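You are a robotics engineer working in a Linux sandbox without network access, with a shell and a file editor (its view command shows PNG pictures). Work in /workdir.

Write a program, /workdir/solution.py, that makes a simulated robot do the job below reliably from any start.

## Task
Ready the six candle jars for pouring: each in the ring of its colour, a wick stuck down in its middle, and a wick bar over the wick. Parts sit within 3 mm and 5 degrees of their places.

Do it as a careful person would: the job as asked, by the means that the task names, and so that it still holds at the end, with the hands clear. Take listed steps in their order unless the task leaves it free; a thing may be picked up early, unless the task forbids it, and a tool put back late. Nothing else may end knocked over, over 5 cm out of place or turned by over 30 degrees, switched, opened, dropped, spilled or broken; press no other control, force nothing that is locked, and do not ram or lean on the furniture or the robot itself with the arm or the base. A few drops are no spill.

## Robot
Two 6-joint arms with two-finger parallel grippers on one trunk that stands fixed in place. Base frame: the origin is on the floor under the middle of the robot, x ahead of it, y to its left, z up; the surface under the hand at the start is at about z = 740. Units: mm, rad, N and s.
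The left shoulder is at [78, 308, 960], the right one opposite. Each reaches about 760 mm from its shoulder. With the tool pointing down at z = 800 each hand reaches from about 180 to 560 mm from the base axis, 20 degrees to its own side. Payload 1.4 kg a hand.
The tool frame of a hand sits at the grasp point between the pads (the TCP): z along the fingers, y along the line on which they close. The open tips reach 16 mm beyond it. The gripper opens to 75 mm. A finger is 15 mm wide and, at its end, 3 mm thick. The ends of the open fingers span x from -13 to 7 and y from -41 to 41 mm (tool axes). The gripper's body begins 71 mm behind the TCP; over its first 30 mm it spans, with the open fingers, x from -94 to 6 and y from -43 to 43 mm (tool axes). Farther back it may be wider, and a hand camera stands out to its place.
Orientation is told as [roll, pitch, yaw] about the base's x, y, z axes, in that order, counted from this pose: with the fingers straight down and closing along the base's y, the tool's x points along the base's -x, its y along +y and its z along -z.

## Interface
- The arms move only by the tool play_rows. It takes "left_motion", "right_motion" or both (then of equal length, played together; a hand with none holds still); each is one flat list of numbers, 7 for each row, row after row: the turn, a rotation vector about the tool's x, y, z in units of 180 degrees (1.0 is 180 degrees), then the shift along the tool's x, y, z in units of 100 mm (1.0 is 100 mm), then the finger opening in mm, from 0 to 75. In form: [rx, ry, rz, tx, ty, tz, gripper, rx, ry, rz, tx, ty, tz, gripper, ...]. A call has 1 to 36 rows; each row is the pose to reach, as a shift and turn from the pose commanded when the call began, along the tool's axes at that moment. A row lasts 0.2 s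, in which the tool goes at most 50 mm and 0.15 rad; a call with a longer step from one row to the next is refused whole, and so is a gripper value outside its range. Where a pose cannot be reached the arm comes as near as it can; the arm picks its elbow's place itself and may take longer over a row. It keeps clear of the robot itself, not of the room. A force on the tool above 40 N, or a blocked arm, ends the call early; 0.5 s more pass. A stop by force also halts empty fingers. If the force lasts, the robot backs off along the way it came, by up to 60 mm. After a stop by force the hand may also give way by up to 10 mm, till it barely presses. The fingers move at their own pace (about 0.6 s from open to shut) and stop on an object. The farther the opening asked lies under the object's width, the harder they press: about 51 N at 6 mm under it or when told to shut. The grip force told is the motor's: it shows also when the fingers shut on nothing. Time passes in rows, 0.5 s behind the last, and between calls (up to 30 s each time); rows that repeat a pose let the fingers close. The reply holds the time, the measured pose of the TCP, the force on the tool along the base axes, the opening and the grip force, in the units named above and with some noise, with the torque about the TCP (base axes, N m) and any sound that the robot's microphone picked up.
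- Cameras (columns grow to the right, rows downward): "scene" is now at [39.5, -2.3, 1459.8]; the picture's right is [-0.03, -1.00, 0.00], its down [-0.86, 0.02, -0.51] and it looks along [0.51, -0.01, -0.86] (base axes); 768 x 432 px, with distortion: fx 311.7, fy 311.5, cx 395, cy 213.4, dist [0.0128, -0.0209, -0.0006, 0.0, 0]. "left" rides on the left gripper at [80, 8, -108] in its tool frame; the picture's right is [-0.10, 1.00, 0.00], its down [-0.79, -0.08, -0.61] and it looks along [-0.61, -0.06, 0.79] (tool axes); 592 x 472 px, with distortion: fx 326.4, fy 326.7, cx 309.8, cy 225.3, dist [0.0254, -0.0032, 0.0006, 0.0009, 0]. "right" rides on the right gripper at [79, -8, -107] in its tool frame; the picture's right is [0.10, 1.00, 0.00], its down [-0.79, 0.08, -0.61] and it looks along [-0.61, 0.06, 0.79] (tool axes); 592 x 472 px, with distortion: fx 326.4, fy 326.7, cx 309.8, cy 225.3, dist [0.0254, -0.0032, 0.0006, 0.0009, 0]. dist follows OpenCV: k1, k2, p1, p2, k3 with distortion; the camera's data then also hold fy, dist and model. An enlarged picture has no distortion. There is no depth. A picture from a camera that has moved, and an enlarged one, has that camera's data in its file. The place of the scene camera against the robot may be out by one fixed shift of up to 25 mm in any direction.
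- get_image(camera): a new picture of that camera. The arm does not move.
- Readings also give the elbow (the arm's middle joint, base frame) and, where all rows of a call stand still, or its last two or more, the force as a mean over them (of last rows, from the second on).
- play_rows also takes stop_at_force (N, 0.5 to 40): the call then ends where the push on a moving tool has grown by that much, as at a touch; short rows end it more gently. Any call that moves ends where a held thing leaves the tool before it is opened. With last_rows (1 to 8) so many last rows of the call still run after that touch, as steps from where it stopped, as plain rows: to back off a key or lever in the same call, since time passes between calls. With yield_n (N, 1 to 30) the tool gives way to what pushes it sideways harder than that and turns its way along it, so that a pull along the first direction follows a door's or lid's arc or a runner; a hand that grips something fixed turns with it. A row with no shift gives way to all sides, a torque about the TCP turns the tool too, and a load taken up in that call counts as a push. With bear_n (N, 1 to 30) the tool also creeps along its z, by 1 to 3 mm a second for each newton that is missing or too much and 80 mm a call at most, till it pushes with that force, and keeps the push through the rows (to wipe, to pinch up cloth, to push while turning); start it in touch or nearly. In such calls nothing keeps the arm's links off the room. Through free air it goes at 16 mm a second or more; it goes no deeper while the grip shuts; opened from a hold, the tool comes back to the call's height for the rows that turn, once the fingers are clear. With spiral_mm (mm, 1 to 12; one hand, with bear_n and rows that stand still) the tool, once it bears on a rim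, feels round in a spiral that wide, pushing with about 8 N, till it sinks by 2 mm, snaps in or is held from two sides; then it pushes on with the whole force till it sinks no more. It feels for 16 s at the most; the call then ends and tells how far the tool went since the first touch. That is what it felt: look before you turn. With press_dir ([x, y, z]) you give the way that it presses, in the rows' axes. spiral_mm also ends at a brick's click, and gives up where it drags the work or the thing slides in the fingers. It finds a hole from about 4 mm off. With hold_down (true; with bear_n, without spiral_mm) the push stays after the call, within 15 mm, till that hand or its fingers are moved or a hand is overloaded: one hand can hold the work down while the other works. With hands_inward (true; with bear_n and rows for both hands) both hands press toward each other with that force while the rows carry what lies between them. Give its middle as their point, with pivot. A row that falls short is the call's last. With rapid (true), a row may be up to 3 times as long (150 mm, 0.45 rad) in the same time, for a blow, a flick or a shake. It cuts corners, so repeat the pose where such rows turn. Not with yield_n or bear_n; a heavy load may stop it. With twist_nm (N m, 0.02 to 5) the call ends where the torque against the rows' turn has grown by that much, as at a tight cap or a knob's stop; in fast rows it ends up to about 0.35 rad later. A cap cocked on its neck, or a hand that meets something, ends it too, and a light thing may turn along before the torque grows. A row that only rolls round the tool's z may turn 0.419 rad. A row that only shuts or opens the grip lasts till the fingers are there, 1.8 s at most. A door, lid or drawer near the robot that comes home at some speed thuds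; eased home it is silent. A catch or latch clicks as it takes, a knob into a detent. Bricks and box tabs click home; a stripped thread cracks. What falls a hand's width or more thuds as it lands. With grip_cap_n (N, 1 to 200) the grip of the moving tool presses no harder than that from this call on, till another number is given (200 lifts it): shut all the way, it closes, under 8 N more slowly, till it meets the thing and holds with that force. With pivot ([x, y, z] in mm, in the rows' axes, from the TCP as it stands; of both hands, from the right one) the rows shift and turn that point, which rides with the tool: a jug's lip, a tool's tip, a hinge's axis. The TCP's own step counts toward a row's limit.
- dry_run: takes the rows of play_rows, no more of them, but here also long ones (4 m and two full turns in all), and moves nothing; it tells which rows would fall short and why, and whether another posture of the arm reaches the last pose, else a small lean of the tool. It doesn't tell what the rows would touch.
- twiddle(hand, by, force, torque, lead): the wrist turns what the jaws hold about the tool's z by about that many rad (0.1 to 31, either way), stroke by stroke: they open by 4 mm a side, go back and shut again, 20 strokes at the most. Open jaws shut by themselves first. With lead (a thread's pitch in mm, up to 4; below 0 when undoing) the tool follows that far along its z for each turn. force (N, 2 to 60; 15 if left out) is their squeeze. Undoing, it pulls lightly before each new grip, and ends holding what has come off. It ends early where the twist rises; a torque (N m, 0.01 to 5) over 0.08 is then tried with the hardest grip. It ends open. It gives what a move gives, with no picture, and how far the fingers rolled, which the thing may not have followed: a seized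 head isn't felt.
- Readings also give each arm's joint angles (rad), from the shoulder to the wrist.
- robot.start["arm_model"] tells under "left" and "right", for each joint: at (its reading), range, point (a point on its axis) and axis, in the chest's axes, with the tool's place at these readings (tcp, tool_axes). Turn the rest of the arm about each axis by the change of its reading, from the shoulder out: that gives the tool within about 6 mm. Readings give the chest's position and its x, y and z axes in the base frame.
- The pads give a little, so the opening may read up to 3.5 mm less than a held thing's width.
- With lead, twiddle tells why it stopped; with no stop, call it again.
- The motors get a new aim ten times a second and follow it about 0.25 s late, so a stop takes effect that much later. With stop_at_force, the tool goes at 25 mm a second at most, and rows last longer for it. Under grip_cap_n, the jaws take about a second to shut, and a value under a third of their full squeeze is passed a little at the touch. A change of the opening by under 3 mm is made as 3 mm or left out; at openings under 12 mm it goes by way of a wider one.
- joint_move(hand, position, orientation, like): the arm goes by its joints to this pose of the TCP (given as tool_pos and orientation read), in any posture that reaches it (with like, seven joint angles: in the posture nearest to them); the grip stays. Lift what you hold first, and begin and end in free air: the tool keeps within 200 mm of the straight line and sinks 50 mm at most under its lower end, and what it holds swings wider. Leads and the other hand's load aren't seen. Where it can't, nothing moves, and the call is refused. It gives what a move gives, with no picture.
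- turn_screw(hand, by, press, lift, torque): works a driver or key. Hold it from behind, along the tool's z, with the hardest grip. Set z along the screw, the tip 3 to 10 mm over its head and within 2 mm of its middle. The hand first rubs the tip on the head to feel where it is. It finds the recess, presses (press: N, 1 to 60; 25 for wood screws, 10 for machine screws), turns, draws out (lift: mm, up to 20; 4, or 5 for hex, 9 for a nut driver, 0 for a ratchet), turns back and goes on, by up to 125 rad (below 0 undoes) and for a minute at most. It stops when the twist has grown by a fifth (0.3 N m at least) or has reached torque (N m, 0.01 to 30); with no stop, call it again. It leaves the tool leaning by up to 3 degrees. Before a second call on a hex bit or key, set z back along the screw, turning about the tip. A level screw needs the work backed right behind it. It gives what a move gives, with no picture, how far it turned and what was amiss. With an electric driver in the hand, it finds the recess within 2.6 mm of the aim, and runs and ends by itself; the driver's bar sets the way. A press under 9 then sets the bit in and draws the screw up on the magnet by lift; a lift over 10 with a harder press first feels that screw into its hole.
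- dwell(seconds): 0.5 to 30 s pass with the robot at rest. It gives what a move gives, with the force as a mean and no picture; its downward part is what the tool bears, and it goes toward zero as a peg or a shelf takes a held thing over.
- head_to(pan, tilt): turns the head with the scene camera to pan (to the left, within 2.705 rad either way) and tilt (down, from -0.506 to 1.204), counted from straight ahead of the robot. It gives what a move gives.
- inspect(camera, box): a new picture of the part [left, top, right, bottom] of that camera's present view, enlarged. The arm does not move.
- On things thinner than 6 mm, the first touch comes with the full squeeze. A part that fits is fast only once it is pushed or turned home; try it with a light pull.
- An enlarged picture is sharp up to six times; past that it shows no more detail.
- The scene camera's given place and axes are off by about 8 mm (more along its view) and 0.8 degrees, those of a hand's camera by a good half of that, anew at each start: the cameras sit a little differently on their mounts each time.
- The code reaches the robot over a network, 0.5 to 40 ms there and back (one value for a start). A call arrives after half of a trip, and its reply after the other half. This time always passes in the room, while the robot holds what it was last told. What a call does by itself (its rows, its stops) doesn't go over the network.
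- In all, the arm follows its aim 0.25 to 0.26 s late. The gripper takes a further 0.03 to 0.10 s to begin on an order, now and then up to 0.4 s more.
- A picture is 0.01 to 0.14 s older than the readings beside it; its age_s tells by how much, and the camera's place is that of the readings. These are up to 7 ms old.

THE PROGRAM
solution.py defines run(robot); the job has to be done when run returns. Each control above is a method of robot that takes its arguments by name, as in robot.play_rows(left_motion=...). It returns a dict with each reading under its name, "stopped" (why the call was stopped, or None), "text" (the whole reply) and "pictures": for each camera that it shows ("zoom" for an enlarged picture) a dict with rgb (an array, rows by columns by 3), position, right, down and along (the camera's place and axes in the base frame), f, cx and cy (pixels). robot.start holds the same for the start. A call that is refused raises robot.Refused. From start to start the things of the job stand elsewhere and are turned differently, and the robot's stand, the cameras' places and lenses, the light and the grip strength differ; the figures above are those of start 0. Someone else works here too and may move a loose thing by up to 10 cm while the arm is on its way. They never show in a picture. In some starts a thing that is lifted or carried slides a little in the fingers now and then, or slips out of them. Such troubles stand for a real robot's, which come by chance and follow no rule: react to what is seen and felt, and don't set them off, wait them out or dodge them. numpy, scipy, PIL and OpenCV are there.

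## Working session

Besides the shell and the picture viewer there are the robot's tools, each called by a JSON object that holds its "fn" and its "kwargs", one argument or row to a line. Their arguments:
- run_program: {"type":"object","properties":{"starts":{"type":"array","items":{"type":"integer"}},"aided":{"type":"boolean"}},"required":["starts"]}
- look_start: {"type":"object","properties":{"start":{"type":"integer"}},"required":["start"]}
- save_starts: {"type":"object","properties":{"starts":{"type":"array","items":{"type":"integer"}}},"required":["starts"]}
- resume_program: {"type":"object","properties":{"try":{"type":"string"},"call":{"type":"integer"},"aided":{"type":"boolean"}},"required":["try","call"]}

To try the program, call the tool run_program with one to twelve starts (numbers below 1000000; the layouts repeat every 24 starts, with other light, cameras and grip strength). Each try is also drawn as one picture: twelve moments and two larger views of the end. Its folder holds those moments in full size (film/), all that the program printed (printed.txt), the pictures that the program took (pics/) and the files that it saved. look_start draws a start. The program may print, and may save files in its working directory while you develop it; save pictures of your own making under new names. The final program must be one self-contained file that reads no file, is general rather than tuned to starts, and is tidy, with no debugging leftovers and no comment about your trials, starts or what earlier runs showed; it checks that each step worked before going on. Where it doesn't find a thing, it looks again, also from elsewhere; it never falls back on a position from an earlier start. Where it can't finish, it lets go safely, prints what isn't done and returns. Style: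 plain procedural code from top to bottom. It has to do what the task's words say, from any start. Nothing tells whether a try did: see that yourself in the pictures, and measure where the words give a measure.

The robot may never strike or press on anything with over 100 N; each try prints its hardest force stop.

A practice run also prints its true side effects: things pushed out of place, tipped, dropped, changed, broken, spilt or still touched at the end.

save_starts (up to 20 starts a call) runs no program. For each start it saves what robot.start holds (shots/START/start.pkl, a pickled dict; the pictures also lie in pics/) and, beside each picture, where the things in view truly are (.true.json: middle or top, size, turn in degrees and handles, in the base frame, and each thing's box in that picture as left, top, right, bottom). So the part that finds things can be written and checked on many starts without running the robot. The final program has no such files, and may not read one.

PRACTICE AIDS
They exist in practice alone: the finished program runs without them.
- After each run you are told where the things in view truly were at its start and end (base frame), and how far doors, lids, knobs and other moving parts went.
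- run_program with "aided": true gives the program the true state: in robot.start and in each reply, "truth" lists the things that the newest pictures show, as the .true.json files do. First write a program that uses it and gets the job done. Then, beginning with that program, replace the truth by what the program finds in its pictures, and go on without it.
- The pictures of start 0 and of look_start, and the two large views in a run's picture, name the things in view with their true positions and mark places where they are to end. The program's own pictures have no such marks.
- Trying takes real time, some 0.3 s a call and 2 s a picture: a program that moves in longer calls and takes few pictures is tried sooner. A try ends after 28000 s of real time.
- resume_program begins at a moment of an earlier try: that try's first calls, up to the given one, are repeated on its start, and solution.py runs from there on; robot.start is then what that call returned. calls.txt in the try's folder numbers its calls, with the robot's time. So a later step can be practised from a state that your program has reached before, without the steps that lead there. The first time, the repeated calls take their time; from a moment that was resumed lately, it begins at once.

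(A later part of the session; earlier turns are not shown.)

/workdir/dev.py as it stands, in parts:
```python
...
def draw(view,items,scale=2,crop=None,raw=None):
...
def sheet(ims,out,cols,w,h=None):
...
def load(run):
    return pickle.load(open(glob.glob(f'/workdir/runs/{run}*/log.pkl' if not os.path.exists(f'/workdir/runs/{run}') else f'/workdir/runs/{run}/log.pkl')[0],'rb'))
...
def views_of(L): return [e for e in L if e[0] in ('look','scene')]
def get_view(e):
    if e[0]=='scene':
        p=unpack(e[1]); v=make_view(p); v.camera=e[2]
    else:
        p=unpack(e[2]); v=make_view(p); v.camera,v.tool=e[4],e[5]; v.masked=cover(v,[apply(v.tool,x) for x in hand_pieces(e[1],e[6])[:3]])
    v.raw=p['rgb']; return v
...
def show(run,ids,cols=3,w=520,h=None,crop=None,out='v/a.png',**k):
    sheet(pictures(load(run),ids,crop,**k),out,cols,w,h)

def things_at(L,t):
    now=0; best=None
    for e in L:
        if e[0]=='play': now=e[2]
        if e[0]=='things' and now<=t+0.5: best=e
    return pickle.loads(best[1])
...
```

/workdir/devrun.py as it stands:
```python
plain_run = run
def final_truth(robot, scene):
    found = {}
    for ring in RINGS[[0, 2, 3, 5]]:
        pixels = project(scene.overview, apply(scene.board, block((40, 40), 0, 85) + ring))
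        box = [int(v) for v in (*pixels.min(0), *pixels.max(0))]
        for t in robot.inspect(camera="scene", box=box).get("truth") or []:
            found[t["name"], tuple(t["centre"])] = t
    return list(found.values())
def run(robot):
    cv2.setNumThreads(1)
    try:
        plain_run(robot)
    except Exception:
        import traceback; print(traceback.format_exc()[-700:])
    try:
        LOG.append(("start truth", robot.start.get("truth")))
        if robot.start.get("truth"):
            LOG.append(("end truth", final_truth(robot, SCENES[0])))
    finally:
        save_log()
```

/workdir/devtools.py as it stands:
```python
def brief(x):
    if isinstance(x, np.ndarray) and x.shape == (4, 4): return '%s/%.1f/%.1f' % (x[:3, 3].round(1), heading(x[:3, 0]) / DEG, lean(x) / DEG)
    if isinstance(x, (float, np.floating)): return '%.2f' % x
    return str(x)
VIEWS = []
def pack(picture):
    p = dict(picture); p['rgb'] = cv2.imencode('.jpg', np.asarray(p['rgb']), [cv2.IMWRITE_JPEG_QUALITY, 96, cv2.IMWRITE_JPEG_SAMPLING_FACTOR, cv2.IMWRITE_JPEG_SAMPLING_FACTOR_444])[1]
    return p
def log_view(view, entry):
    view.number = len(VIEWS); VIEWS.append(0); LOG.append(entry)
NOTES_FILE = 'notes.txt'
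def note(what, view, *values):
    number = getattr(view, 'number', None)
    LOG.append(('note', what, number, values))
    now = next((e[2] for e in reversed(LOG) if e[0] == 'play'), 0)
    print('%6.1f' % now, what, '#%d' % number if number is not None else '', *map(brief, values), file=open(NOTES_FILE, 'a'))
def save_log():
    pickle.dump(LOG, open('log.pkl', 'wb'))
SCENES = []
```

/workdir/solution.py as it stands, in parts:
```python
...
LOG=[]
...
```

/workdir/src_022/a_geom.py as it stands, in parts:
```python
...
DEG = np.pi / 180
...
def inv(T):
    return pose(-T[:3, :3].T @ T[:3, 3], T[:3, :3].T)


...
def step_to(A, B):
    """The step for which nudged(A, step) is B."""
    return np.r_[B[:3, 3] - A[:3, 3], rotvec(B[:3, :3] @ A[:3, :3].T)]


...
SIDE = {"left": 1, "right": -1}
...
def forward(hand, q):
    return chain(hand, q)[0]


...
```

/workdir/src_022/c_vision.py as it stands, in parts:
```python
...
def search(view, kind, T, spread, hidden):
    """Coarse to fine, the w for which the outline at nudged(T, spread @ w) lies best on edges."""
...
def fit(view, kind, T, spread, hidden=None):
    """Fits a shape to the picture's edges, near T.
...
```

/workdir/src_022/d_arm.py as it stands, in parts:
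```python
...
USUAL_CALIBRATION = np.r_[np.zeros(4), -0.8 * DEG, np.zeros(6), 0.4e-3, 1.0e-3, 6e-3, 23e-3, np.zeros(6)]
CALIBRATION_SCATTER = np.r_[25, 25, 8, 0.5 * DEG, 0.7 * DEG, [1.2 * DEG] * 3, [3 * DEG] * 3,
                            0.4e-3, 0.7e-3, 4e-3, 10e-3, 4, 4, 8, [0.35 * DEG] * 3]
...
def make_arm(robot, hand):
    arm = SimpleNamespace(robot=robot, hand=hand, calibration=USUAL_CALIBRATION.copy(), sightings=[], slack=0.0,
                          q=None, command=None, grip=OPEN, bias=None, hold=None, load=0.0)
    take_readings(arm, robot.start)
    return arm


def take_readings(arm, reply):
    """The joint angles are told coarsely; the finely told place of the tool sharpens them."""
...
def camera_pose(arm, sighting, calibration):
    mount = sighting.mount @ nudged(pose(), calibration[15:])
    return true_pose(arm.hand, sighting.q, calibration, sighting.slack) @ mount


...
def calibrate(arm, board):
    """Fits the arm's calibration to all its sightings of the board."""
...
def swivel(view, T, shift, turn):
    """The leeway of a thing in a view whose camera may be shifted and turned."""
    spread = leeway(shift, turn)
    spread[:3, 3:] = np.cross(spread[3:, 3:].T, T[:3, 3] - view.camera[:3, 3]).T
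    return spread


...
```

```bash
cd /workdir && cat > t31.py <<'E'
from dev import *
run,hand=sys.argv[1:3]
L=load(run); th,board,cards,poster,cals=things_at(L,100)
V=[e for e in views_of(L) if e[0]=='look' and e[1]==hand][:10]
arm=SimpleNamespace(hand=hand,calibration=USUAL_CALIBRATION.copy(),sightings=[])
for e in V:
    view=get_view(e); view.sighting=SimpleNamespace(**e[3]); view.camera=camera_pose(arm,view.sighting,arm.calibration)
    seen=fit(view,'board',board,swivel(view,board,8.0,(3 if len(arm.sightings)<2 else 1.5)*DEG))
    ok=seen.count>130 and seen.support>0.75
    cam=board@inv(seen.pose)@view.camera; nominal=camera_pose(arm,view.sighting,USUAL_CALIBRATION); d=step_to(nominal,cam)
    print(view.sighting.q.round(2),seen.count,'%.2f'%seen.support,'cam-nominal',d[:3].round(0),(d[3:]/DEG).round(1),'mount',view.sighting.mount[:3,3].round(1))
    if ok:
        scatter=np.linalg.inv(seen.information)+np.diag([0.3]*3+[0.05*DEG]*3)**2
        view.sighting.board=inv(view.camera)@seen.pose; view.sighting.weight=np.linalg.inv(np.linalg.cholesky(scatter)); arm.sightings.append(view.sighting); r=calibrate(arm,board)
print(r.round(1)); print(((arm.calibration-USUAL_CALIBRATION)/CALIBRATION_SCATTER).round(1)); print(((cals[hand=='right']-USUAL_CALIBRATION)/CALIBRATION_SCATTER).round(1))
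E
python3 t31.py 022_start16 left; python3 t31.py 022_start7 right
```

```text
[-0.11  0.85 -0.58 -0.45 -0.74 -1.41] 288 0.98 cam-nominal [29. 21. -5.] [ 0.9  3.1 -1.3] mount [  81.2    6.9 -108. ]
[-0.4   0.75 -0.46 -0.53 -0.3  -1.31] 260 0.95 cam-nominal [39. 22. -2.] [ 2.8  4.4 -2.4] mount [  80.7    7.2 -107.5]
[-0.15  0.53 -0.02 -0.94 -0.54 -0.61] 288 0.99 cam-nominal [27. 21. -1.] [ 2.2  3.8 -1.8] mount [  81.    8. -108.]
[-0.47  0.97 -0.94 -0.3  -0.1  -0.51] 246 0.95 cam-nominal [25. 29. -9.] [ 5.5  9.2 -2.6] mount [  80.9    7.7 -107.4]
[-0.29  0.11  0.59 -1.42 -0.3  -0.44] 278 0.99 cam-nominal [49. 14. 18.] [ 3.2 -0.5 -1.3] mount [  81.1    7.9 -108.1]
[-0.59  0.33  0.29 -1.24  0.09 -0.18] 283 0.92 cam-nominal [32. 23.  5.] [ 5.9  4.4 -1.9] mount [  81.    8. -108.]
[-0.5   0.62 -0.35 -0.66  0.08  0.13] 273 0.96 cam-nominal [31. 22.  9.] [ 4.7  5.2 -2.4] mount [  81.1    8.4 -107.6]
[-0.88  0.31  0.26 -0.98  0.61  0.99] 286 0.98 cam-nominal [30. 21. -1.] [ 7.9  5.  -1.6] mount [  80.9    9.2 -107.6]
[-0.86  0.79 -0.47 -0.5   0.69  1.22] 246 0.96 cam-nominal [31. 21.  1.] [ 7.4  5.8 -1.6] mount [  80.6    8.6 -107.2]
[-0.57  1.03 -1.03 -0.34  0.3   1.52] 158 0.39 cam-nominal [  5.  31. -33.] [ 5.7 10.  -0. ] mount [  79.7    9.3 -107.3]
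[[-11.5  -7.6  -3.4  -2.    3.7   5.5]
 [ -4.9  10.2 -20.3  -3.   -7.1   0.7]
 [ 19.4  -1.6  24.3   3.    2.1  -5.9]
 [ 26.7   0.2  31.8  -5.9 -29.9 -12.4]
 [-36.5 -11.3 -44.7   4.6  23.1   3.1]
 [ 31.6  -9.8  38.    3.5  -4.7  -3.4]
 [-16.2   5.8 -23.1  10.3   1.   -1.5]
 [ 15.2 -22.1  33.1  -7.7  -1.7   9.8]
 [-18.6  27.6 -40.    6.    5.8   5.9]]
[ 1.4  1.2  1.1  1.6 -1.  -0.9  2.2 -8.5  3.8 -0.4 -0.5 16.  -3.8 -3.6 -7.1 -2.3 -4.3  0.3  3.3  4.   4.3]
[  0.3  -2.1  -0.1   7.   -2.9   8.3   6.  -10.9   5.   -2.2  -4.2   8.7  -1.8   9.   -5.6  -0.4  -1.8  -0.3   3.9   2.2   2.6]
[ 0.79  0.81 -0.56 -0.25 -0.68 -1.66] 259 0.31 cam-nominal [ 17. -14.  13.] [-3.8  5.3  2. ] mount [  81.1   -7.9 -106.3]
[ 0.35  1.03 -0.94 -0.26  0.01 -0.95] 230 0.85 cam-nominal [ 26. -20.  -6.] [-2.7  4.7  3.1] mount [  80.2   -8.4 -105.8]
[ 0.73  0.52 -0.02 -0.95 -0.53 -0.61] 222 0.93 cam-nominal [ 39. -26.  -2.] [-6.1  4.7  2.3] mount [  81.4   -7.7 -106.7]
[ 0.62  0.08  0.64 -1.43 -0.29 -0.45] 279 0.97 cam-nominal [ 38. -23.  -6.] [-5.8  4.1  2.2] mount [  81.5   -7.9 -106.6]
[ 0.34  0.6  -0.32 -0.56 -0.04 -0.03] 256 0.92 cam-nominal [ 38. -17.   2.] [-3.   4.8  3. ] mount [  80.6   -7.6 -106. ]
[ 0.27  0.32  0.24 -1.1   0.17  0.05] 259 0.95 cam-nominal [ 38. -16.  -3.] [-3.3  4.1  2.6] mount [  81.2   -7.8 -106.2]
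[ 0.1   0.65 -0.25 -0.71  0.55  1.09] 223 0.96 cam-nominal [38. -7. -5.] [-1.3  3.2  2.5] mount [  81.1   -7.5 -106.1]
[-0.06  0.27  0.34 -0.98  0.66  1.22] 274 0.94 cam-nominal [37. -4. -6.] [-0.8  3.1  2.1] mount [  81.    -7.2 -106.4]
[-0.16  0.87 -0.61 -0.26  0.75  1.27] 270 0.97 cam-nominal [36. -3. -4.] [0.5 2.4 2. ] mount [  81.    -8.  -106.2]
[ 0.3   0.93 -0.84 -0.29  0.32  1.53] 214 0.89 cam-nominal [ 36.  -8. -11.] [-1.8  3.8  2.9] mount [  80.2   -7.4 -106.1]
[[ 6.1  1.1  2.3  0.4 -0.5 -1.3]
 [-2.1  0.2 -1.3 -0.3 -1.9  0.6]
 [ 1.7  0.2 -0.  -1.   0.5  0.7]
 [-4.1 -3.4 -4.7  0.2 -0.5 -0.4]
 [ 0.3 -0.4  0.2  0.6  0.2  0.1]
 [-2.1  0.3 -1.9  0.4  1.  -0.4]
 [ 3.8 -1.7  3.   0.8  0.3  1.9]
 [-3.7 -0.5 -1.5 -0.3  0.6 -0.8]
 [ 0.2  4.7  2.9  0.2  0.1 -0. ]]
[ 1.6 -0.3 -0.6 -1.4  0.1 -0.2  0.7 -1.6  2.1  0.1  1.1 -0.1 -2.2  2.7 -1.2 -0.5 -0.8  0.7 -0.4 -0.3 -0.4]
[ 1.7 -0.4 -0.1  0.3 -0.2 -0.7  0.2  0.5  1.6 -0.2  1.3 -0.1  0.1  0.7 -0.1 -0.3  0.4  1.7 -0.6 -0.4 -0.4]
```

```bash
cd /workdir && cat > t32.py <<'E'
from dev import *
run,hand=sys.argv[1:3]
L=load(run); th,board,cards,poster,cals=things_at(L,100)
V=[e for e in views_of(L) if e[0]=='look' and e[1]==hand][:10]
ims=[]
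for k,e in enumerate(V):
    view=get_view(e); view.sighting=SimpleNamespace(**e[3]); view.camera=nominal=camera_pose(None or SimpleNamespace(hand=hand),view.sighting,USUAL_CALIBRATION)
    best=None
    for c in (USUAL_CALIBRATION,cals[hand=='right']):
      for s in ((8,1.5),(15,3),(25,4)):
        view.camera=camera_pose(SimpleNamespace(hand=hand),view.sighting,c)
        seen=fit(view,'board',board,swivel(view,board,s[0],s[1]*DEG)); seen=fit(view,'board',seen.pose,swivel(view,seen.pose,8,2*DEG)); seen.cam=board@inv(seen.pose)@view.camera
        if best is None or seen.support*seen.count>best.support*best.count: best=seen
    d=step_to(nominal,best.cam); view.camera=best.cam
    print(k,view.sighting.q.round(2),best.count,'%.2f'%best.support,d[:3].round(0),(d[3:]/DEG).round(1))
    ims.append((draw(view,[('board',board)],1,raw=view.raw)[::-1,::-1],str(k)))
sheet([ims[int(i)] for i in sys.argv[3:]],'v/a.png',3,480)
for e in L[:60]:
    if e[0]=='play' and e[1]==hand: print('%.1f'%e[2],e[3].round(3),(e[4]-e[3]).round(3),e[5],e[7])
E
python3 t32.py 022_start16 left 3 4 9
```

```text
0 [-0.11  0.85 -0.58 -0.45 -0.74 -1.41] 288 0.98 [29. 21. -5.] [ 0.9  3.1 -1.4]
1 [-0.4   0.75 -0.46 -0.53 -0.3  -1.31] 260 0.95 [39. 21. -2.] [ 2.8  4.4 -2.4]
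2 [-0.15  0.53 -0.02 -0.94 -0.54 -0.61] 288 0.99 [27. 21. -1.] [ 2.2  3.8 -1.8]
3 [-0.47  0.97 -0.94 -0.3  -0.1  -0.51] 246 0.96 [26. 29. -9.] [ 5.5  9.2 -2.6]
4 [-0.29  0.11  0.59 -1.42 -0.3  -0.44] 278 0.99 [49. 14. 17.] [ 3.2 -0.6 -1.2]
5 [-0.59  0.33  0.29 -1.24  0.09 -0.18] 284 0.93 [32. 23.  5.] [ 5.9  4.4 -1.9]
6 [-0.5   0.62 -0.35 -0.66  0.08  0.13] 273 0.96 [31. 22.  9.] [ 4.7  5.2 -2.4]
7 [-0.88  0.31  0.26 -0.98  0.61  0.99] 286 0.98 [30. 21. -1.] [ 7.8  5.  -1.6]
8 [-0.86  0.79 -0.47 -0.5   0.69  1.22] 246 0.96 [32. 21.  1.] [ 7.4  5.8 -1.6]
9 [-0.57  1.03 -1.03 -0.34  0.3   1.52] 169 0.93 [ 10.  28. -46.] [ 9.  12.1 -2.4]
2.9 [ 0.25 -0.39  0.01 -0.15  0.01 -0.01] [ 0.    0.01 -0.01  0.01 -0.01  0.  ] [ 1.6 -3.   0.4] None
11.1 [-0.11  0.87 -0.58 -0.45 -0.75 -1.42] [ 0.   -0.02  0.01 -0.01  0.01  0.01] [-14.1   0.3  -2.3] None
14.0 [-0.4   0.73 -0.44 -0.54 -0.3  -1.3 ] [ 0.01  0.03 -0.01  0.01 -0.   -0.01] [ 6.3 -1.5  1. ] None
17.5 [-0.14  0.51 -0.01 -0.95 -0.55 -0.6 ] [-0.01  0.02 -0.01  0.01  0.01 -0.01] [ 4.3 -1.1  0.9] None
20.5 [-0.47  1.01 -0.98 -0.24 -0.09 -0.5 ] [ 0.01 -0.04  0.04 -0.03 -0.   -0.01] [-12.7   6.   -4.3] None
23.8 [-0.28  0.1   0.61 -1.44 -0.31 -0.43] [-0.01  0.02 -0.02  0.02  0.01 -0.01] [ 6.4 -2.4  1. ] None
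26.3 [-0.6   0.34  0.27 -1.23  0.1  -0.17] [ 0.   -0.02  0.02 -0.01 -0.01 -0.01] [-6.1  5.7 -1.7] None
29.2 [-0.5   0.64 -0.37 -0.65  0.08  0.14] [-0.01 -0.02  0.02 -0.01  0.01 -0.01] [-6.7  3.4 -1.6] None
32.2 [-0.89  0.29  0.27 -0.98  0.62  1.  ] [ 0.01  0.01 -0.01  0.01 -0.01 -0.01] [ 3.7 -4.7  0.4] None
35.0 [-0.86  0.8  -0.47 -0.49  0.7   1.23] [-0.01 -0.01  0.01 -0.   -0.01 -0.  ] [-7.6 11.2 -1.8] None
38.2 [-0.57  1.05 -1.04 -0.19  0.29  1.53] [-0.01 -0.02  0.01 -0.09  0.01 -0.01] [-12.6   8.2  -4.7] None
42.8 [ 0.26 -0.39  0.01 -0.14 -0.01 -0.  ] [-0.01  0.01 -0.02  0.04  0.01  0.01] [ 2.3 -0.7  3.8] None
```

View /workdir/v/a.png

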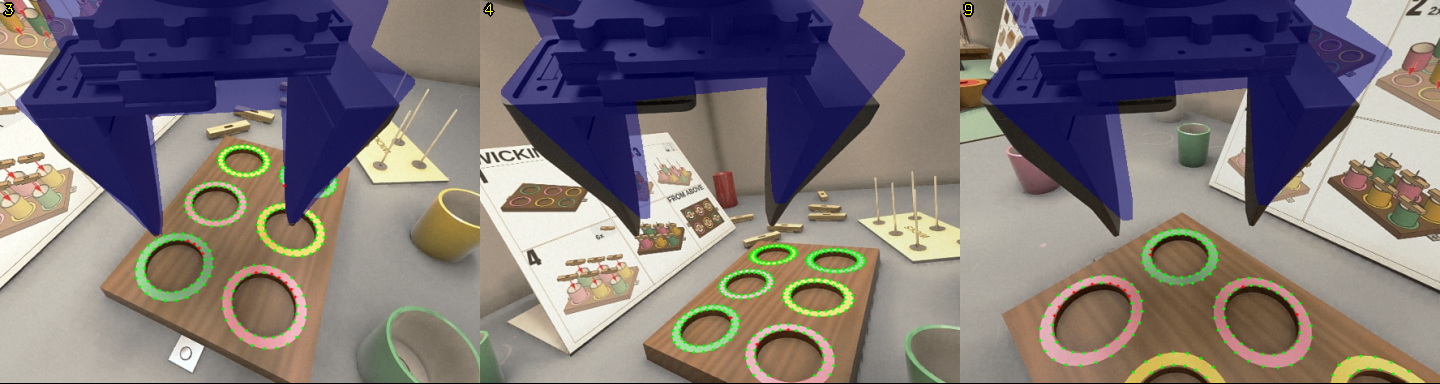

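```bash
cd /workdir && python3 - <<'E'
from dev import *
L=load('022_start16')
P=[e for e in L if e[0]=='play' and e[1]=='left']
for k in (3,4,5,10):
    print(P[k][3].round(3)); print(P[k][8]['text'][:520]); print()
E
sed -n 1,45p runs/022_start16/calls.txt | cut -c1-150
```

```text
[-0.14  0.51 -0.01 -0.95 -0.55 -0.6 ]
time_s: 17.5
left_tool_pos: [504.5, 169.4, 895.8]
left_orientation: [-0.185, -0.654, -0.815]
left_wrist_force: [4.3, -1.1, 0.9]
left_wrist_torque: [0.01, 0.03, -0.02]
left_width: 75.1
left_grasp_force: 0.0
left_joint angles: [0.147, 0.531, 0.0, 1.553, 0.63, 1.03, -0.611]
left_elbow: [212.0, 277.0, 1188.0]
right_tool_pos: [263.3, -351.4, 1125.4]
right_orientation: [0.002, -0.546, -0.246]
right_wrist_force: [-0.3, -0.6, -3.1]
right_wrist_torque: [-0.09, -0.04, 0.0]
right_width: 75.1
right_grasp_force: 0.0
right_joint

[-0.47  1.01 -0.98 -0.24 -0.09 -0.5 ]
time_s: 20.5
left_tool_pos: [512.9, 76.6, 917.1]
left_orientation: [0.035, -0.255, -0.995]
left_wrist_force: [-12.7, 6.0, -4.3]
left_wrist_torque: [-0.08, -0.03, -0.08]
left_width: 75.1
left_grasp_force: 0.0
left_joint angles: [0.469, 0.974, 0.0, 0.628, 1.3, 1.473, -0.51]
left_elbow: [273.1, 192.3, 1108.0]
right_tool_pos: [263.2, -351.4, 1125.6]
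right_orientation: [0.002, -0.546, -0.246]
right_wrist_force: [0.1, -0.2, -1.9]
right_wrist_torque: [-0.08, -0.07, -0.02]
right_width: 75.1
right_grasp_force: 0.0
right_joi

[-0.28  0.1   0.61 -1.44 -0.31 -0.43]
time_s: 23.8
left_tool_pos: [435.4, 157.6, 901.6]
left_orientation: [0.105, -0.752, -0.876]
left_wrist_force: [6.4, -2.4, 1.0]
left_wrist_torque: [-0.01, 0.09, 0.01]
left_width: 75.1
left_grasp_force: 0.1
left_joint angles: [0.286, 0.115, 0.0, 2.164, 0.155, 1.274, -0.44]
left_elbow: [108.0, 285.9, 1222.0]
right_tool_pos: [263.3, -351.3, 1125.8]
right_orientation: [0.002, -0.546, -0.246]
right_wrist_force: [0.0, -0.3, -1.4]
right_wrist_torque: [-0.05, 0.0, 0.04]
right_width: 75.1
right_grasp_force: 0.1
right_joint a

[-0.57  1.05 -1.04 -0.19  0.29  1.53]
time_s: 38.2
left_tool_pos: [532.8, 3.8, 923.9]
left_orientation: [-0.288, -0.303, 1.035]
left_wrist_force: [-12.6, 8.2, -4.7]
left_wrist_torque: [-0.27, -0.46, -0.08]
left_width: 75.1
left_grasp_force: 0.0
left_joint angles: [0.572, 1.025, 0.0, 0.534, 1.293, 1.871, 1.518]
left_elbow: [266.1, 167.0, 1097.1]
right_tool_pos: [263.5, -351.3, 1126.5]
right_orientation: [0.002, -0.548, -0.246]
right_wrist_force: [0.8, 0.7, -0.3]
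right_wrist_torque: [-0.05, -0.03, 0.02]
right_width: 75.1
right_grasp_force: 0.0
right_join

1 0.7 s joint_move
2 2.9 s play_rows
3 3.6 s joint_move
4 5.5 s play_rows
5 6.6 s head_to
6 6.6 s get_image
7 7.0 s inspect
8 11.1 s play_rows
9 12.1 s dwell
10 12.1 s get_image
11 14.0 s play_rows
12 15.0 s dwell
13 15.0 s get_image
14 17.5 s play_rows
15 18.6 s dwell
16 18.6 s get_image
17 20.5 s play_rows
18 21.5 s dwell
19 21.5 s get_image
20 23.8 s play_rows
21 24.8 s dwell
22 24.8 s get_image
23 26.3 s play_rows
24 27.3 s dwell
25 27.3 s get_image
26 29.2 s play_rows
27 30.2 s dwell
28 30.2 s get_image
29 32.2 s play_rows
30 33.3 s dwell
31 33.3 s get_image
32 35.0 s play_rows
33 36.0 s dwell
34 36.1 s get_image
35 38.2 s play_rows
36 39.2 s dwell
37 39.2 s get_image
38 42.8 s play_rows
39 46.5 s play_rows
40 47.5 s dwell
41 47.5 s get_image
42 49.6 s play_rows
43 50.6 s dwell
44 50.6 s get_image
45 52.6 s play_rows
```

```bash
cd /workdir && cat > t33.py <<'E'
from dev import *
import re
np.set_printoptions(precision=3,suppress=True,linewidth=200)
run,hand=sys.argv[1:3]; lo,hi=map(float,sys.argv[3:5])
L=load(run); last=None; side=SIDE[hand]
for e in L:
    if e[0]=='play' and e[1]==hand and lo<e[2]<hi:
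        t=e[8]['text']; g=lambda k: np.array(eval(re.search(hand+'_'+k+r': (\[.*?\])',t).group(1)))
        a=g('joint angles'); q=np.array([-side*a[0],a[1],a[3]-np.pi/2,a[4]-np.pi/2,side*(a[5]-np.pi/2),side*a[6]])
        print('%.1f'%e[2],'cmd',e[3],'q-cmd',q-e[3],'fk-pos',(forward(hand,q)[:3,3]-g('tool_pos')).round(1),'F',g('wrist_force'),g('wrist_torque')); last=e
    elif e[0]=='play': last=None
    if e[0]=='look' and e[1]==hand and last is not None: print('      look: q-cmd',e[3]['q']-last[3])
E
python3 t33.py 022_start16 left 10 43
```

```text
11.1 cmd [-0.109  0.869 -0.585 -0.445 -0.754 -1.418] q-cmd [ 0.004 -0.019  0.011 -0.005  0.01   0.011] fk-pos [ 0.  -0.1 -0.1] F [-14.1   0.3  -2.3] [ 0.11  0.05 -0.01]
      look: q-cmd [ 0.003 -0.018  0.008 -0.006  0.01   0.011]
14.0 cmd [-0.403  0.73  -0.443 -0.537 -0.296 -1.302] q-cmd [ 0.005  0.024 -0.015  0.012 -0.003 -0.01 ] fk-pos [0.3 0.3 0.4] F [ 6.3 -1.5  1. ] [-0.03  0.05 -0.06]
      look: q-cmd [ 0.004  0.025 -0.015  0.012 -0.005 -0.009]
17.5 cmd [-0.142  0.51  -0.005 -0.953 -0.551 -0.602] q-cmd [-0.005  0.021 -0.012  0.012  0.011 -0.009] fk-pos [ 0.2  0.1 -0. ] F [ 4.3 -1.1  0.9] [ 0.01  0.03 -0.02]
      look: q-cmd [-0.005  0.02  -0.012  0.013  0.01  -0.008]
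20.5 cmd [-0.473  1.009 -0.982 -0.24  -0.093 -0.5  ] q-cmd [ 0.004 -0.035  0.04  -0.031 -0.004 -0.01 ] fk-pos [ 0.  -0.3 -0.2] F [-12.7   6.   -4.3] [-0.08 -0.03 -0.08]
      look: q-cmd [ 0.004 -0.035  0.047 -0.063 -0.004 -0.01 ]
23.8 cmd [-0.278  0.098  0.61  -1.439 -0.308 -0.433] q-cmd [-0.008  0.017 -0.017  0.023  0.011 -0.007] fk-pos [-0.1  0.  -0.3] F [ 6.4 -2.4  1. ] [-0.01  0.09  0.01]
      look: q-cmd [-0.008  0.015 -0.024  0.016  0.011 -0.005]
26.3 cmd [-0.596  0.345  0.267 -1.228  0.102 -0.171] q-cmd [ 0.004 -0.019  0.019 -0.01  -0.008 -0.005] fk-pos [0.3 0.1 0.1] F [-6.1  5.7 -1.7] [-0.04 -0.04 -0.08]
      look: q-cmd [ 0.004 -0.019  0.019 -0.009 -0.01  -0.005]
29.2 cmd [-0.497  0.638 -0.369 -0.654  0.08   0.138] q-cmd [-0.007 -0.018  0.017 -0.009  0.005 -0.005] fk-pos [-0.1  0.1 -0.4] F [-6.7  3.4 -1.6] [-0.01 -0.02 -0.11]
      look: q-cmd [-0.006 -0.018  0.016 -0.009  0.004 -0.005]
32.2 cmd [-0.891  0.294  0.267 -0.98   0.625  1.002] q-cmd [ 0.008  0.015 -0.009  0.006 -0.013 -0.011] fk-pos [-0.3  0.2 -0.6] F [ 3.7 -4.7  0.4] [ 0.05  0.06 -0.12]
      look: q-cmd [ 0.008  0.015 -0.008  0.004 -0.013 -0.011]
35.0 cmd [-0.856  0.795 -0.471 -0.493  0.696  1.227] q-cmd [-0.004 -0.01   0.005 -0.003 -0.009 -0.004] fk-pos [-0.   0.2  0.4] F [-7.6 11.2 -1.8] [-0.05  0.01 -0.02]
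      look: q-cmd [-0.005 -0.009  0.003 -0.003 -0.009 -0.004]
38.2 cmd [-0.566  1.046 -1.045 -0.186  0.292  1.528] q-cmd [-0.006 -0.021  0.008 -0.092  0.008 -0.01 ] fk-pos [ 0.2  0.3 -0.3] F [-12.6   8.2  -4.7] [-0.27 -0.46 -0.08]
      look: q-cmd [-0.005 -0.02   0.019 -0.157  0.006 -0.009]
42.8 cmd [ 0.255 -0.392  0.009 -0.14  -0.006 -0.004] q-cmd [-0.011  0.01  -0.021  0.038  0.009  0.011] fk-pos [-0.1 -0.2 -0.2] F [ 2.3 -0.7  3.8] [0.   0.1  0.09]
```

```bash
cd /workdir && cat > t34.py <<'E'
from dev import *
np.set_printoptions(precision=2,suppress=True,linewidth=200)
for run in sorted(glob.glob('runs/02[02]_start*'))+sorted(glob.glob('runs/019*')):
    L=load(run[5:]); last=None; n=0; out=[]
    for e in L:
        if e[0]=='play': last=e
        if e[0]=='look' and last is not None and last[1]==e[1]:
            n+=1; d=e[3]['q']-last[4]; o=e[3]['q']-last[3]
            if np.abs(d).max()>0.012 or abs(o[3])>0.03: out.append('  %.0f %s cmd%s d%s o%s'%(last[2],e[1][0],last[3],(d*1000).round().astype(int),(o*1000).round().astype(int)))
    print(run,n,len(out)); print('\n'.join(out[:5]),end='\n' if out else '')
E
python3 t34.py
```

```text
runs/020_start2 101 4
  182 l cmd[-0.51  0.99 -0.53 -1.11 -0.18 -0.26] d[0 0 0 0 0 0] o[ 4 -1  5 34  9  8]
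  185 l cmd[-0.51  1.03 -0.46 -1.2  -0.17 -0.26] d[-1  0  0  0  0  0] o[  2  -2 -16  38  -1   7]
  223 l cmd[-0.3   0.37  0.78 -2.07  0.03 -0.02] d[0 0 0 0 1 0] o[ 1 -7 -1 30  2  0]
  226 l cmd[-0.28  0.48  0.8  -2.23  0.02 -0.02] d[ 0  1  0 -2  0  0] o[-5 -6 -4 34  5  1]
runs/020_start20 129 8
  39 l cmd[-1.    1.11 -1.08 -0.42  0.42  1.07] d[ 1 -1  1  0  0  2] o[  0 -55  70 -36   4 -10]
  79 r cmd[-0.09  0.11  0.53 -0.97  0.69  1.31] d[ 0 -1 13  1  0  0] o[ 10   7  19   5 -18 -15]
  252 l cmd[-0.22  1.35 -0.94 -1.43  0.26  0.19] d[0 0 0 0 0 0] o[  6  -5 -31  34  -9  -2]
  339 l cmd[-0.82  1.15 -0.74 -1.23 -0.3  -0.2 ] d[-1  0  2 -4  0  0] o[ 2  1 -6 34  9  4]
  341 l cmd[-0.81  1.18 -0.66 -1.33 -0.29 -0.18] d[ 1  0  0  0 -2  0] o[  0   2 -21  36   2  -7]
runs/020_start25 98 2
  62 r cmd[ 0.57  1.1  -1.1  -0.2   0.11 -0.26] d[ 0  1 -2  1  0  0] o[  6 -34  50 -37 -13  -8]
  68 r cmd[ 0.5   0.36  0.15 -1.09  0.18  0.06] d[ -2  -8  15 -11   5   4] o[ 5 12  1  3 -8 -2]
runs/020_start27 116 3
  69 r cmd[ 0.4   1.09 -1.09 -0.22  0.1  -0.25] d[  0  16 -18  15  -2   0] o[  3  -3 -23   8  -8  -4]
  276 l cmd[-0.48  0.44  0.59 -1.9   0.01  0.05] d[0 0 0 0 0 0] o[  5 -11   3  34  -8  -5]
  279 l cmd[-0.48  0.53  0.62 -2.03  0.    0.04] d[0 0 0 0 0 0] o[  4 -11  -4  36  -1   2]
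runs/020_start4 112 6
  23 l cmd[-0.69  1.07 -1.09 -0.45 -0.05 -0.15] d[ -1   2 -17   8  -1   0] o[  2   4 -29   5  -9  -4]
  73 r cmd[ 0.2   1.13 -1.1  -0.22  0.63  0.92] d[  1   2 -14   1   0   0] o[ -4 -36  40 -28  -7 -10]
  143 l cmd[-0.63  1.13 -0.69 -1.33  0.25  0.2 ] d[ 0  0  0 -1  0  0] o[ 0 -2  2 39 -8 -5]
  146 l cmd[-0.63  1.16 -0.62 -1.44  0.26  0.18] d[0 0 0 1 0 0] o[  0  -1 -15  35  -7   2]
  290 l cmd[-0.79  1.1  -0.68 -1.26  0.02  0.01] d[-1  2  1  0  0  0] o[ 1 -5  0 32 -3 -3]
runs/020_start6 154 1
  60 r cmd[ 0.47  0.62 -0.37 -0.71 -0.02 -0.37] d[ -2   7 -14  10   6   3] o[  5 -14  12  -9  -6  -7]
runs/022_start10 96 1
  452 r cmd[ 0.68  0.88 -0.64 -0.67  0.02  0.05] d[0 0 0 0 0 0] o[ -3  -2 -13  30   8   6]
runs/022_start12 116 5
  262 l cmd[-0.79  0.64  0.38 -1.98  0.63  0.4 ] d[1 1 1 0 0 0] o[-5 -7  4 33 -3  4]
  264 l cmd[-0.78  0.72  0.36 -2.04  0.6   0.38] d[ 0  4 -4  0  1  0] o[-6 -5 10 31  8  8]
  505 r cmd[ 0.87  1.18 -1.1  -0.82  0.01 -0.04] d[  0  -5  42 -14   0   0] o[ -8  57 -76  43   7   6]
  508 r cmd[ 0.88  1.13 -0.83 -1.06  0.01 -0.03] d[ 0 -1 14 -2  0  0] o[-8  7 -1  3  9 -4]
  970 r cmd[ 0.54  0.97 -0.76 -0.84  0.02 -0.02] d[  1   1  -2 -13  -2   2] o[  0 -15  11  -2  -2  -4]
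runs/022_start16 77 5
  20 l cmd[-0.47  1.01 -0.98 -0.24 -0.09 -0.5 ] d[ -1   0   7 -33   0   0] o[  4 -35  47 -63  -4 -10]
  38 l cmd[-0.57  1.05 -1.04 -0.19  0.29  1.53] d[  2   2  11 -65  -2   0] o[  -5  -20   19 -157    6   -9]
  174 l cmd[-0.14  1.28 -0.93 -1.54  0.01  0.23] d[ 0 21  9 16 -2  0] o[  4   1 -12   8  -3  -3]
  333 l cmd[ 0.01  0.19  0.8  -1.19  0.05  0.05] d[ -1  10  -2   3 -19   0] o[ -3 -37  -8  59 -70   0]
  346 l cmd[-0.01  0.18  0.8  -1.18  0.03 -0.2 ] d[  0   4  -1   2 -12   0] o[ -1 -40 -12  64 -47   8]
runs/022_start19 96 2
  58 r cmd[ 0.62  0.57 -0.3  -0.74 -0.02 -0.37] d[ -1   6 -12  12   2   3] o[  3 -12   8  -5  -7  -8]
  573 r cmd[ 0.61  1.01 -0.69 -0.97  0.48  0.84] d[0 0 0 0 0 0] o[ -2  -2 -19  31  -9  -7]
runs/022_start2 99 4
  171 l cmd[-0.51  0.99 -0.53 -1.12 -0.18 -0.26] d[0 0 0 0 0 0] o[ 2 -2  3 36 13  5]
  205 l cmd[-0.3   0.37  0.79 -2.11  0.03 -0.01] d[0 0 0 2 0 0] o[ 3 -7  0 31  1 -3]
  208 l cmd[-0.29  0.49  0.76 -2.2   0.02 -0.02] d[0 0 0 0 0 2] o[-4 -7 16 30  6  7]
  793 r cmd[ 0.79  1.19 -1.06 -0.75  0.41  0.72] d[ 0 -1 -2 -1 -2  0] o[  2 -25  53 -36  -3  -1]
runs/022_start20 107 6
  36 l cmd[-1.    1.11 -1.08 -0.42  0.42  1.07] d[0 0 0 0 0 0] o[ -2 -49  63 -34  11  -9]
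  140 l cmd[-0.77  1.14 -0.67 -1.36  0.47  0.4 ] d[0 0 0 0 0 0] o[  4   2 -15  37 -12  -2]
  143 l cmd[-0.76  1.19 -0.65 -1.41  0.46  0.38] d[0 0 0 0 0 0] o[  1  -5 -11  35  -5   9]
  273 l cmd[-0.87  1.15 -0.61 -1.4  -0.04  0.02] d[0 0 0 0 0 0] o[  6 -10   1  31  -6  -4]
  414 l cmd[-0.63  0.91 -0.77 -0.17 -0.   -0.02] d[ 0  0 -1  0  0  0] o[  3 -35  56 -33  -5  -7]
runs/022_start4 124 3
  278 l cmd[-0.74  1.11 -0.74 -1.22 -0.21 -0.22] d[0 0 0 0 0 0] o[ 1  0 -6 47  8  8]
  898 l cmd[-0.36  1.13 -0.95 -0.69 -0.58 -1.17] d[0 0 0 0 0 0] o[  0 -16  36 -32   3   3]
  912 l cmd[-0.37  1.12 -0.91 -0.73 -0.58 -1.18] d[0 0 0 0 0 2] o[  3   8 -36  32   8  11]
runs/022_start5 121 2
  54 r cmd[ 0.59  1.09 -1.1  -0.26 -0.   -0.67] d[ 0  5 13 10 -2  0] o[ 2  0  6  3 -9 -7]
  672 r cmd[ 0.5   1.21 -1.13 -0.6   0.58  1.  ] d[ 0 17 34 13  0  0] o[ 1  2 10 14 -2  0]
runs/022_start6 136 1
  137 r cmd[ 0.4   0.98 -0.51 -1.21  0.    0.02] d[0 0 0 0 0 0] o[ 6 -5  1 39 -2 -2]
runs/022_start7 216 4
  70 r cmd[-0.16  0.89 -0.63 -0.26  0.77  1.27] d[  0   3 -13   7   0   2] o[  3 -18  16  -5 -14  -3]
  879 l cmd[-0.79  0.83 -0.01 -1.75  0.03  0.09] d[0 0 0 0 0 0] o[-5 -8 -3 31 12  8]
  2418 r cmd[ 0.5   1.16 -1.09 -0.47  0.35  0.99] d[ 0 30 76 24  0 -1] o[-1 21 53 26  4  1]
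  2462 l cmd[-0.47  1.13 -0.96 -0.63 -0.56 -0.96] d[0 0 0 0 0 0] o[  3   9 -44  38  11   8]
runs/022_start8 168 2
  241 l cmd[-0.56  0.51  0.67 -2.17  0.34  0.21] d[ 0  0  0  0  0 -2] o[-1 -5  0 34 -4 -8]
  244 l cmd[-0.55  0.62  0.68 -2.29  0.33  0.2 ] d[0 0 0 0 0 0] o[-5 -7 -4 39  1  5]
runs/022_start9 125 1
  21 l cmd[-0.12 -0.02  0.73 -1.44 -0.32 -0.45] d[ 0  1 14  0  0  1] o[-7 10 21  0  7 -4]Traceback (most recent call last):
  File "/workdir/t34.py", line 4, in <module>
    L=load(run[5:]); last=None; n=0; out=[]
  File "/workdir/dev.py", line 42, in load
    return pickle.load(open(glob.glob(f'/workdir/runs/{run}*/log.pkl' if not os.path.exists(f'/workdir/runs/{run}') else f'/workdir/runs/{run}/log.pkl')[0],'rb'))
           ~~~~~~~~~~~^^^^^^^^^^^^^^^^^^^^^^^^^^^^^^^^^^^^^^^^^^^^^^^^^^^^^^^^^^^^^^^^^^^^^^^^^^^^^^^^^^^^^^^^^^^^^^^^^^^^^^^^^^^^^^^^^^^^^^^^^^^^^^^^^^^^^^^^^^^^
EOFError: Ran out of input
```

```bash
cd /workdir && python3 t33.py 022_start7 right 45 80 | cut -c1-170; python3 - <<'E'
from dev import *
show('022_start7',[12,13,15,43,48,49],3,500)
E
grep -n "" runs/022_start7/notes.txt | sed -n 20,48p | cut -c1-170
```

```text
45.9 cmd [ 0.795  0.819 -0.559 -0.261 -0.684 -1.665] q-cmd [-0.004 -0.013  0.002  0.011  0.009  0.003] fk-pos [-0.   0.3  0.5] F [ -6.7 -11.4  -1.3] [0.08 0.09 0.09]
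      look: q-cmd [-0.004 -0.011 -0.001  0.009  0.009  0.003]
49.2 cmd [ 0.344  1.035 -0.955 -0.235  0.015 -0.944] q-cmd [ 0.005  0.     0.005 -0.02  -0.004 -0.005] fk-pos [ 0.4 -0.2  0.5] F [4.9 3.  0.3] [-0.05 -0.05 -0.12]
      look: q-cmd [ 0.006 -0.001  0.016 -0.022 -0.004 -0.007]
52.8 cmd [ 0.741  0.509 -0.013 -0.947 -0.54  -0.605] q-cmd [-0.006  0.015 -0.005 -0.001  0.01  -0.008] fk-pos [-0.1  0.1 -0.4] F [6.4 4.9 0.6] [ 0.02  0.11 -0.01]
      look: q-cmd [-0.007  0.015 -0.01  -0.001  0.011 -0.008]
55.5 cmd [ 0.612  0.072  0.635 -1.437 -0.285 -0.442] q-cmd [ 0.008  0.01  -0.005  0.007 -0.01  -0.007] fk-pos [ 0.  -0.1  0. ] F [5.8 4.4 0.7] [-0.13  0.07  0.  ]
      look: q-cmd [ 0.007  0.008 -0.     0.004 -0.009 -0.006]
58.5 cmd [ 0.329  0.617 -0.343 -0.542 -0.031 -0.027] q-cmd [ 0.006 -0.02   0.025 -0.018 -0.009 -0.006] fk-pos [-0.3 -0.3 -0.5] F [-6.6 -1.8 -1.5] [ 0.   -0.11 -0.04]
      look: q-cmd [ 0.006 -0.018  0.022 -0.017 -0.009 -0.006]
61.3 cmd [ 0.269  0.298  0.247 -1.11   0.178  0.065] q-cmd [ 0.005  0.018 -0.01   0.011 -0.009 -0.011] fk-pos [-0.2  0.2 -0.2] F [5.  2.7 1.7] [-0.03  0.1  -0.06]
      look: q-cmd [ 0.004  0.018 -0.011  0.012 -0.009 -0.011]
64.8 cmd [ 0.093  0.669 -0.266 -0.698  0.567  1.099] q-cmd [ 0.008 -0.016  0.016 -0.011 -0.01  -0.008] fk-pos [-0.3  0.3 -0.5] F [-2.7  1.8  0.9] [-0.12  0.06 -0.1 ]
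      look: q-cmd [ 0.007 -0.017  0.015 -0.01  -0.012 -0.008]
67.5 cmd [-0.06   0.256  0.356 -0.991  0.668  1.221] q-cmd [ 0.002  0.018 -0.014  0.015 -0.006 -0.006] fk-pos [ 0.1 -0.3  0.5] F [ 7.  -0.6  0.5] [-0.05  0.14 -0.06]
      look: q-cmd [ 0.003  0.019 -0.011  0.014 -0.006 -0.006]
70.2 cmd [-0.162  0.89  -0.63  -0.256  0.765  1.269] q-cmd [ 0.003 -0.021  0.029 -0.011 -0.014 -0.004] fk-pos [-0.3  0.   0.1] F [-13.    5.1  -1.9] [-0.15 -0.01 -0.06]
      look: q-cmd [ 0.003 -0.018  0.016 -0.005 -0.014 -0.003]
73.8 cmd [ 0.304  0.93  -0.824 -0.3    0.306  1.531] q-cmd [-0.006 -0.001 -0.016  0.011  0.01  -0.006] fk-pos [ 0.3 -0.2  0.1] F [-12.   -2.8  -2.3] [ 0.11  0.   -0.07]
      look: q-cmd [-0.005  0.003 -0.017  0.007  0.01  -0.006]
79.2 cmd [-0.254 -0.396  0.008 -0.145 -0.006 -0.006] q-cmd [ 0.004  0.003  0.002 -0.011  0.011  0.009] fk-pos [ 0.1 -0.2  0.3] F [1.9 1.3 2.3] [ 0.03 -0.07  0.05]
20:  79.2 MOVE  jar [357.8 219.8 740. ]/0.0/0.0 0 right 2.71 [357.8 219.8 782. ]/-119.8/147.0 [592.1 -27.3 794. ]/-152.9/147.0
21:  94.9 pick #43 jar [357.8 219.8 740. ]/0.0/0.0 None None
22:  94.9 SETBACK  the jar is not where it was
23: 103.2 confirm #47 jar [305.3 192.4 740. ]/0.0/0.0 [304.7 192.1 740. ]/0.0/0.0 0.93 0.63
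24: 103.2 SURVEY  [6, 6, 6] 19 s
25: 103.2 MOVE  jar [304.7 192.1 740. ]/0.0/0.0 0 right 2.72 [304.7 192.1 782. ]/-101.4/147.0 [592.1 -27.3 794. ]/-152.9/147.0
26: 112.5 pick #48 jar [304.7 192.1 740. ]/0.0/0.0 [309.2 199.6 741.4]/0.0/0.0 0.57
27: 117.0 reached  [0.73 1.51 3.7 ]
28: 119.3 grip  jar [24.84  0.   35.9 ] 51.90
29: 125.5 held #49 jar [595.9 -24.  802.9]/27.1/1.3 [593.5 -24.7 806.7]/27.1/1.8 0.63 87
30: 125.5 held #49 jar [595.9 -24.  802.9]/27.1/1.3 [591.9 -25.2 807. ]/27.1/1.6 0.77 88
31: 125.5 board #49 board [ 545.6 -119.1  760. ]/-0.3/0.0 [ 547.2 -120.   760.9]/-0.4/0.3 0.29 17
32: 128.0 held #50 jar [589.5 -28.6 765.6]/27.3/0.4 [590.2 -28.7 765. ]/27.3/0.5 0.80 88
33: 128.0 held #50 jar [589.5 -28.6 765.6]/27.3/0.4 [589.4 -29.  765.5]/27.3/0.5 0.78 87
34: 128.0 board #50 board [ 545.6 -119.1  760. ]/-0.3/0.0 [ 545.9 -120.   759.6]/-0.4/0.1 0.22 45
35: 131.7 aimed  1.07 [2.6  0.91 9.02]
36: 133.0 sunk  [1.98 0.56 3.83] 1.02
37: 133.9 down  [4.8  2.69 9.63] 1.42
38: 135.4 held #51 jar [594.5 -26.  771.1]/27.2/0.4 [594.3 -25.9 771.2]/27.2/0.4 0.79 89
39: 135.4 held #51 jar [594.5 -26.  771.1]/27.2/0.4 [594.3 -25.9 771.1]/27.2/0.4 0.76 89
40: 135.4 board #51 board [ 545.6 -119.1  760. ]/-0.3/0.0 [ 546.5 -120.6  760.8]/-0.5/0.2 0.17 41
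41: 137.4 aimed  0.84 [ 3.26  2.35 13.05]
42: 138.9 sunk  [2.16 1.65 4.37] 0.36
43: 139.6 down  [2.5  1.89 9.36] 0.38
44: 140.9 held #52 jar [595.1 -25.6 764.4]/27.2/0.4 [595.  -25.7 764.6]/27.2/0.5 0.84 87
45: 140.9 held #52 jar [595.1 -25.6 764.4]/27.2/0.4 [595.  -25.7 764.6]/27.2/0.5 0.83 87
46: 140.9 board #52 board [ 545.6 -119.1  760. ]/-0.3/0.0 [ 545.4 -119.   759.8]/-0.3/0.0 0.21 43
47: 143.0 aimed  0.64 [2.09 1.02 5.36]
48: 144.1 sunk  [2.08 1.17 4.5 ] 0.35
```

View /workdir/v/a.png

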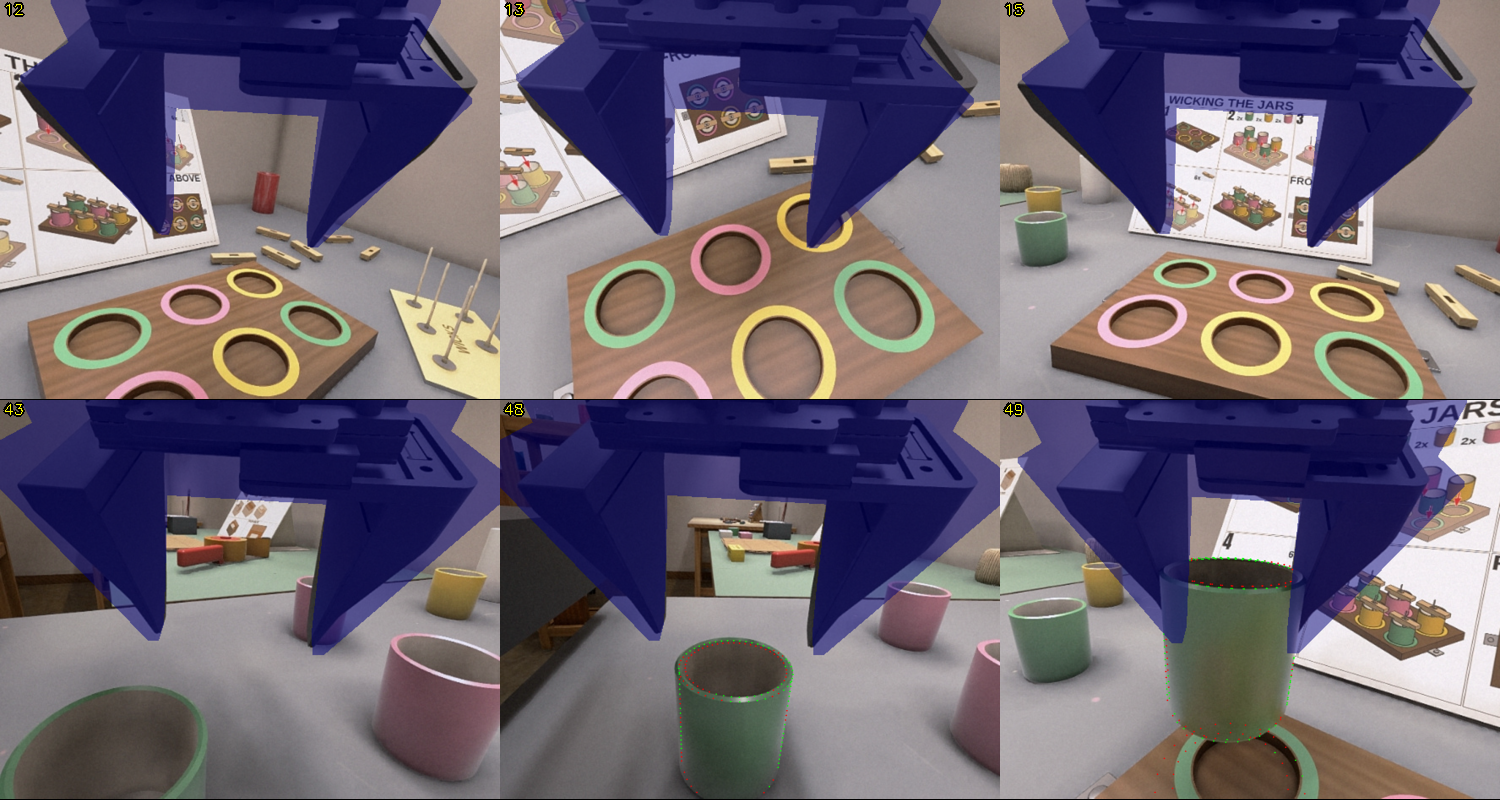

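```bash
cd /workdir && cat build.py; cat > exp11.py <<'E'
def run(robot):
    arm = make_arm(robot, "left")
    for k in range(40):
        time.sleep(0.04 if k < 30 else 0.5)
        r = robot.get_image(camera="left"); take_readings(arm, r); p = r["pictures"]["left"]
        LOG.append(("pic", r["time_s"], arm.q.copy(), pack(p), p.get("age_s")))
    save_log()
E
python3 build.py exp11.py
```

```text
import sys,glob,re
src=''.join(open(f).read() for f in sorted(glob.glob('/workdir/src/[a-z]_*.py')))
extra=sys.argv[1] if len(sys.argv)>1 else None
if extra=='final':
    src=''.join(l for l in src.splitlines(True) if not l.rstrip().endswith('# DEV')).rstrip()+'\n'
else:
    src+='\nLOG=[]\nimport pickle,time\nnp.set_printoptions(precision=2,suppress=True,linewidth=190)\n'+open('/workdir/devtools.py').read()+open('/workdir/'+(extra or 'devrun.py')).read()
open('/workdir/solution.py','w').write(src); compile(src,'solution.py','exec'); print(len(src.splitlines()),'lines')
1888 lines
```

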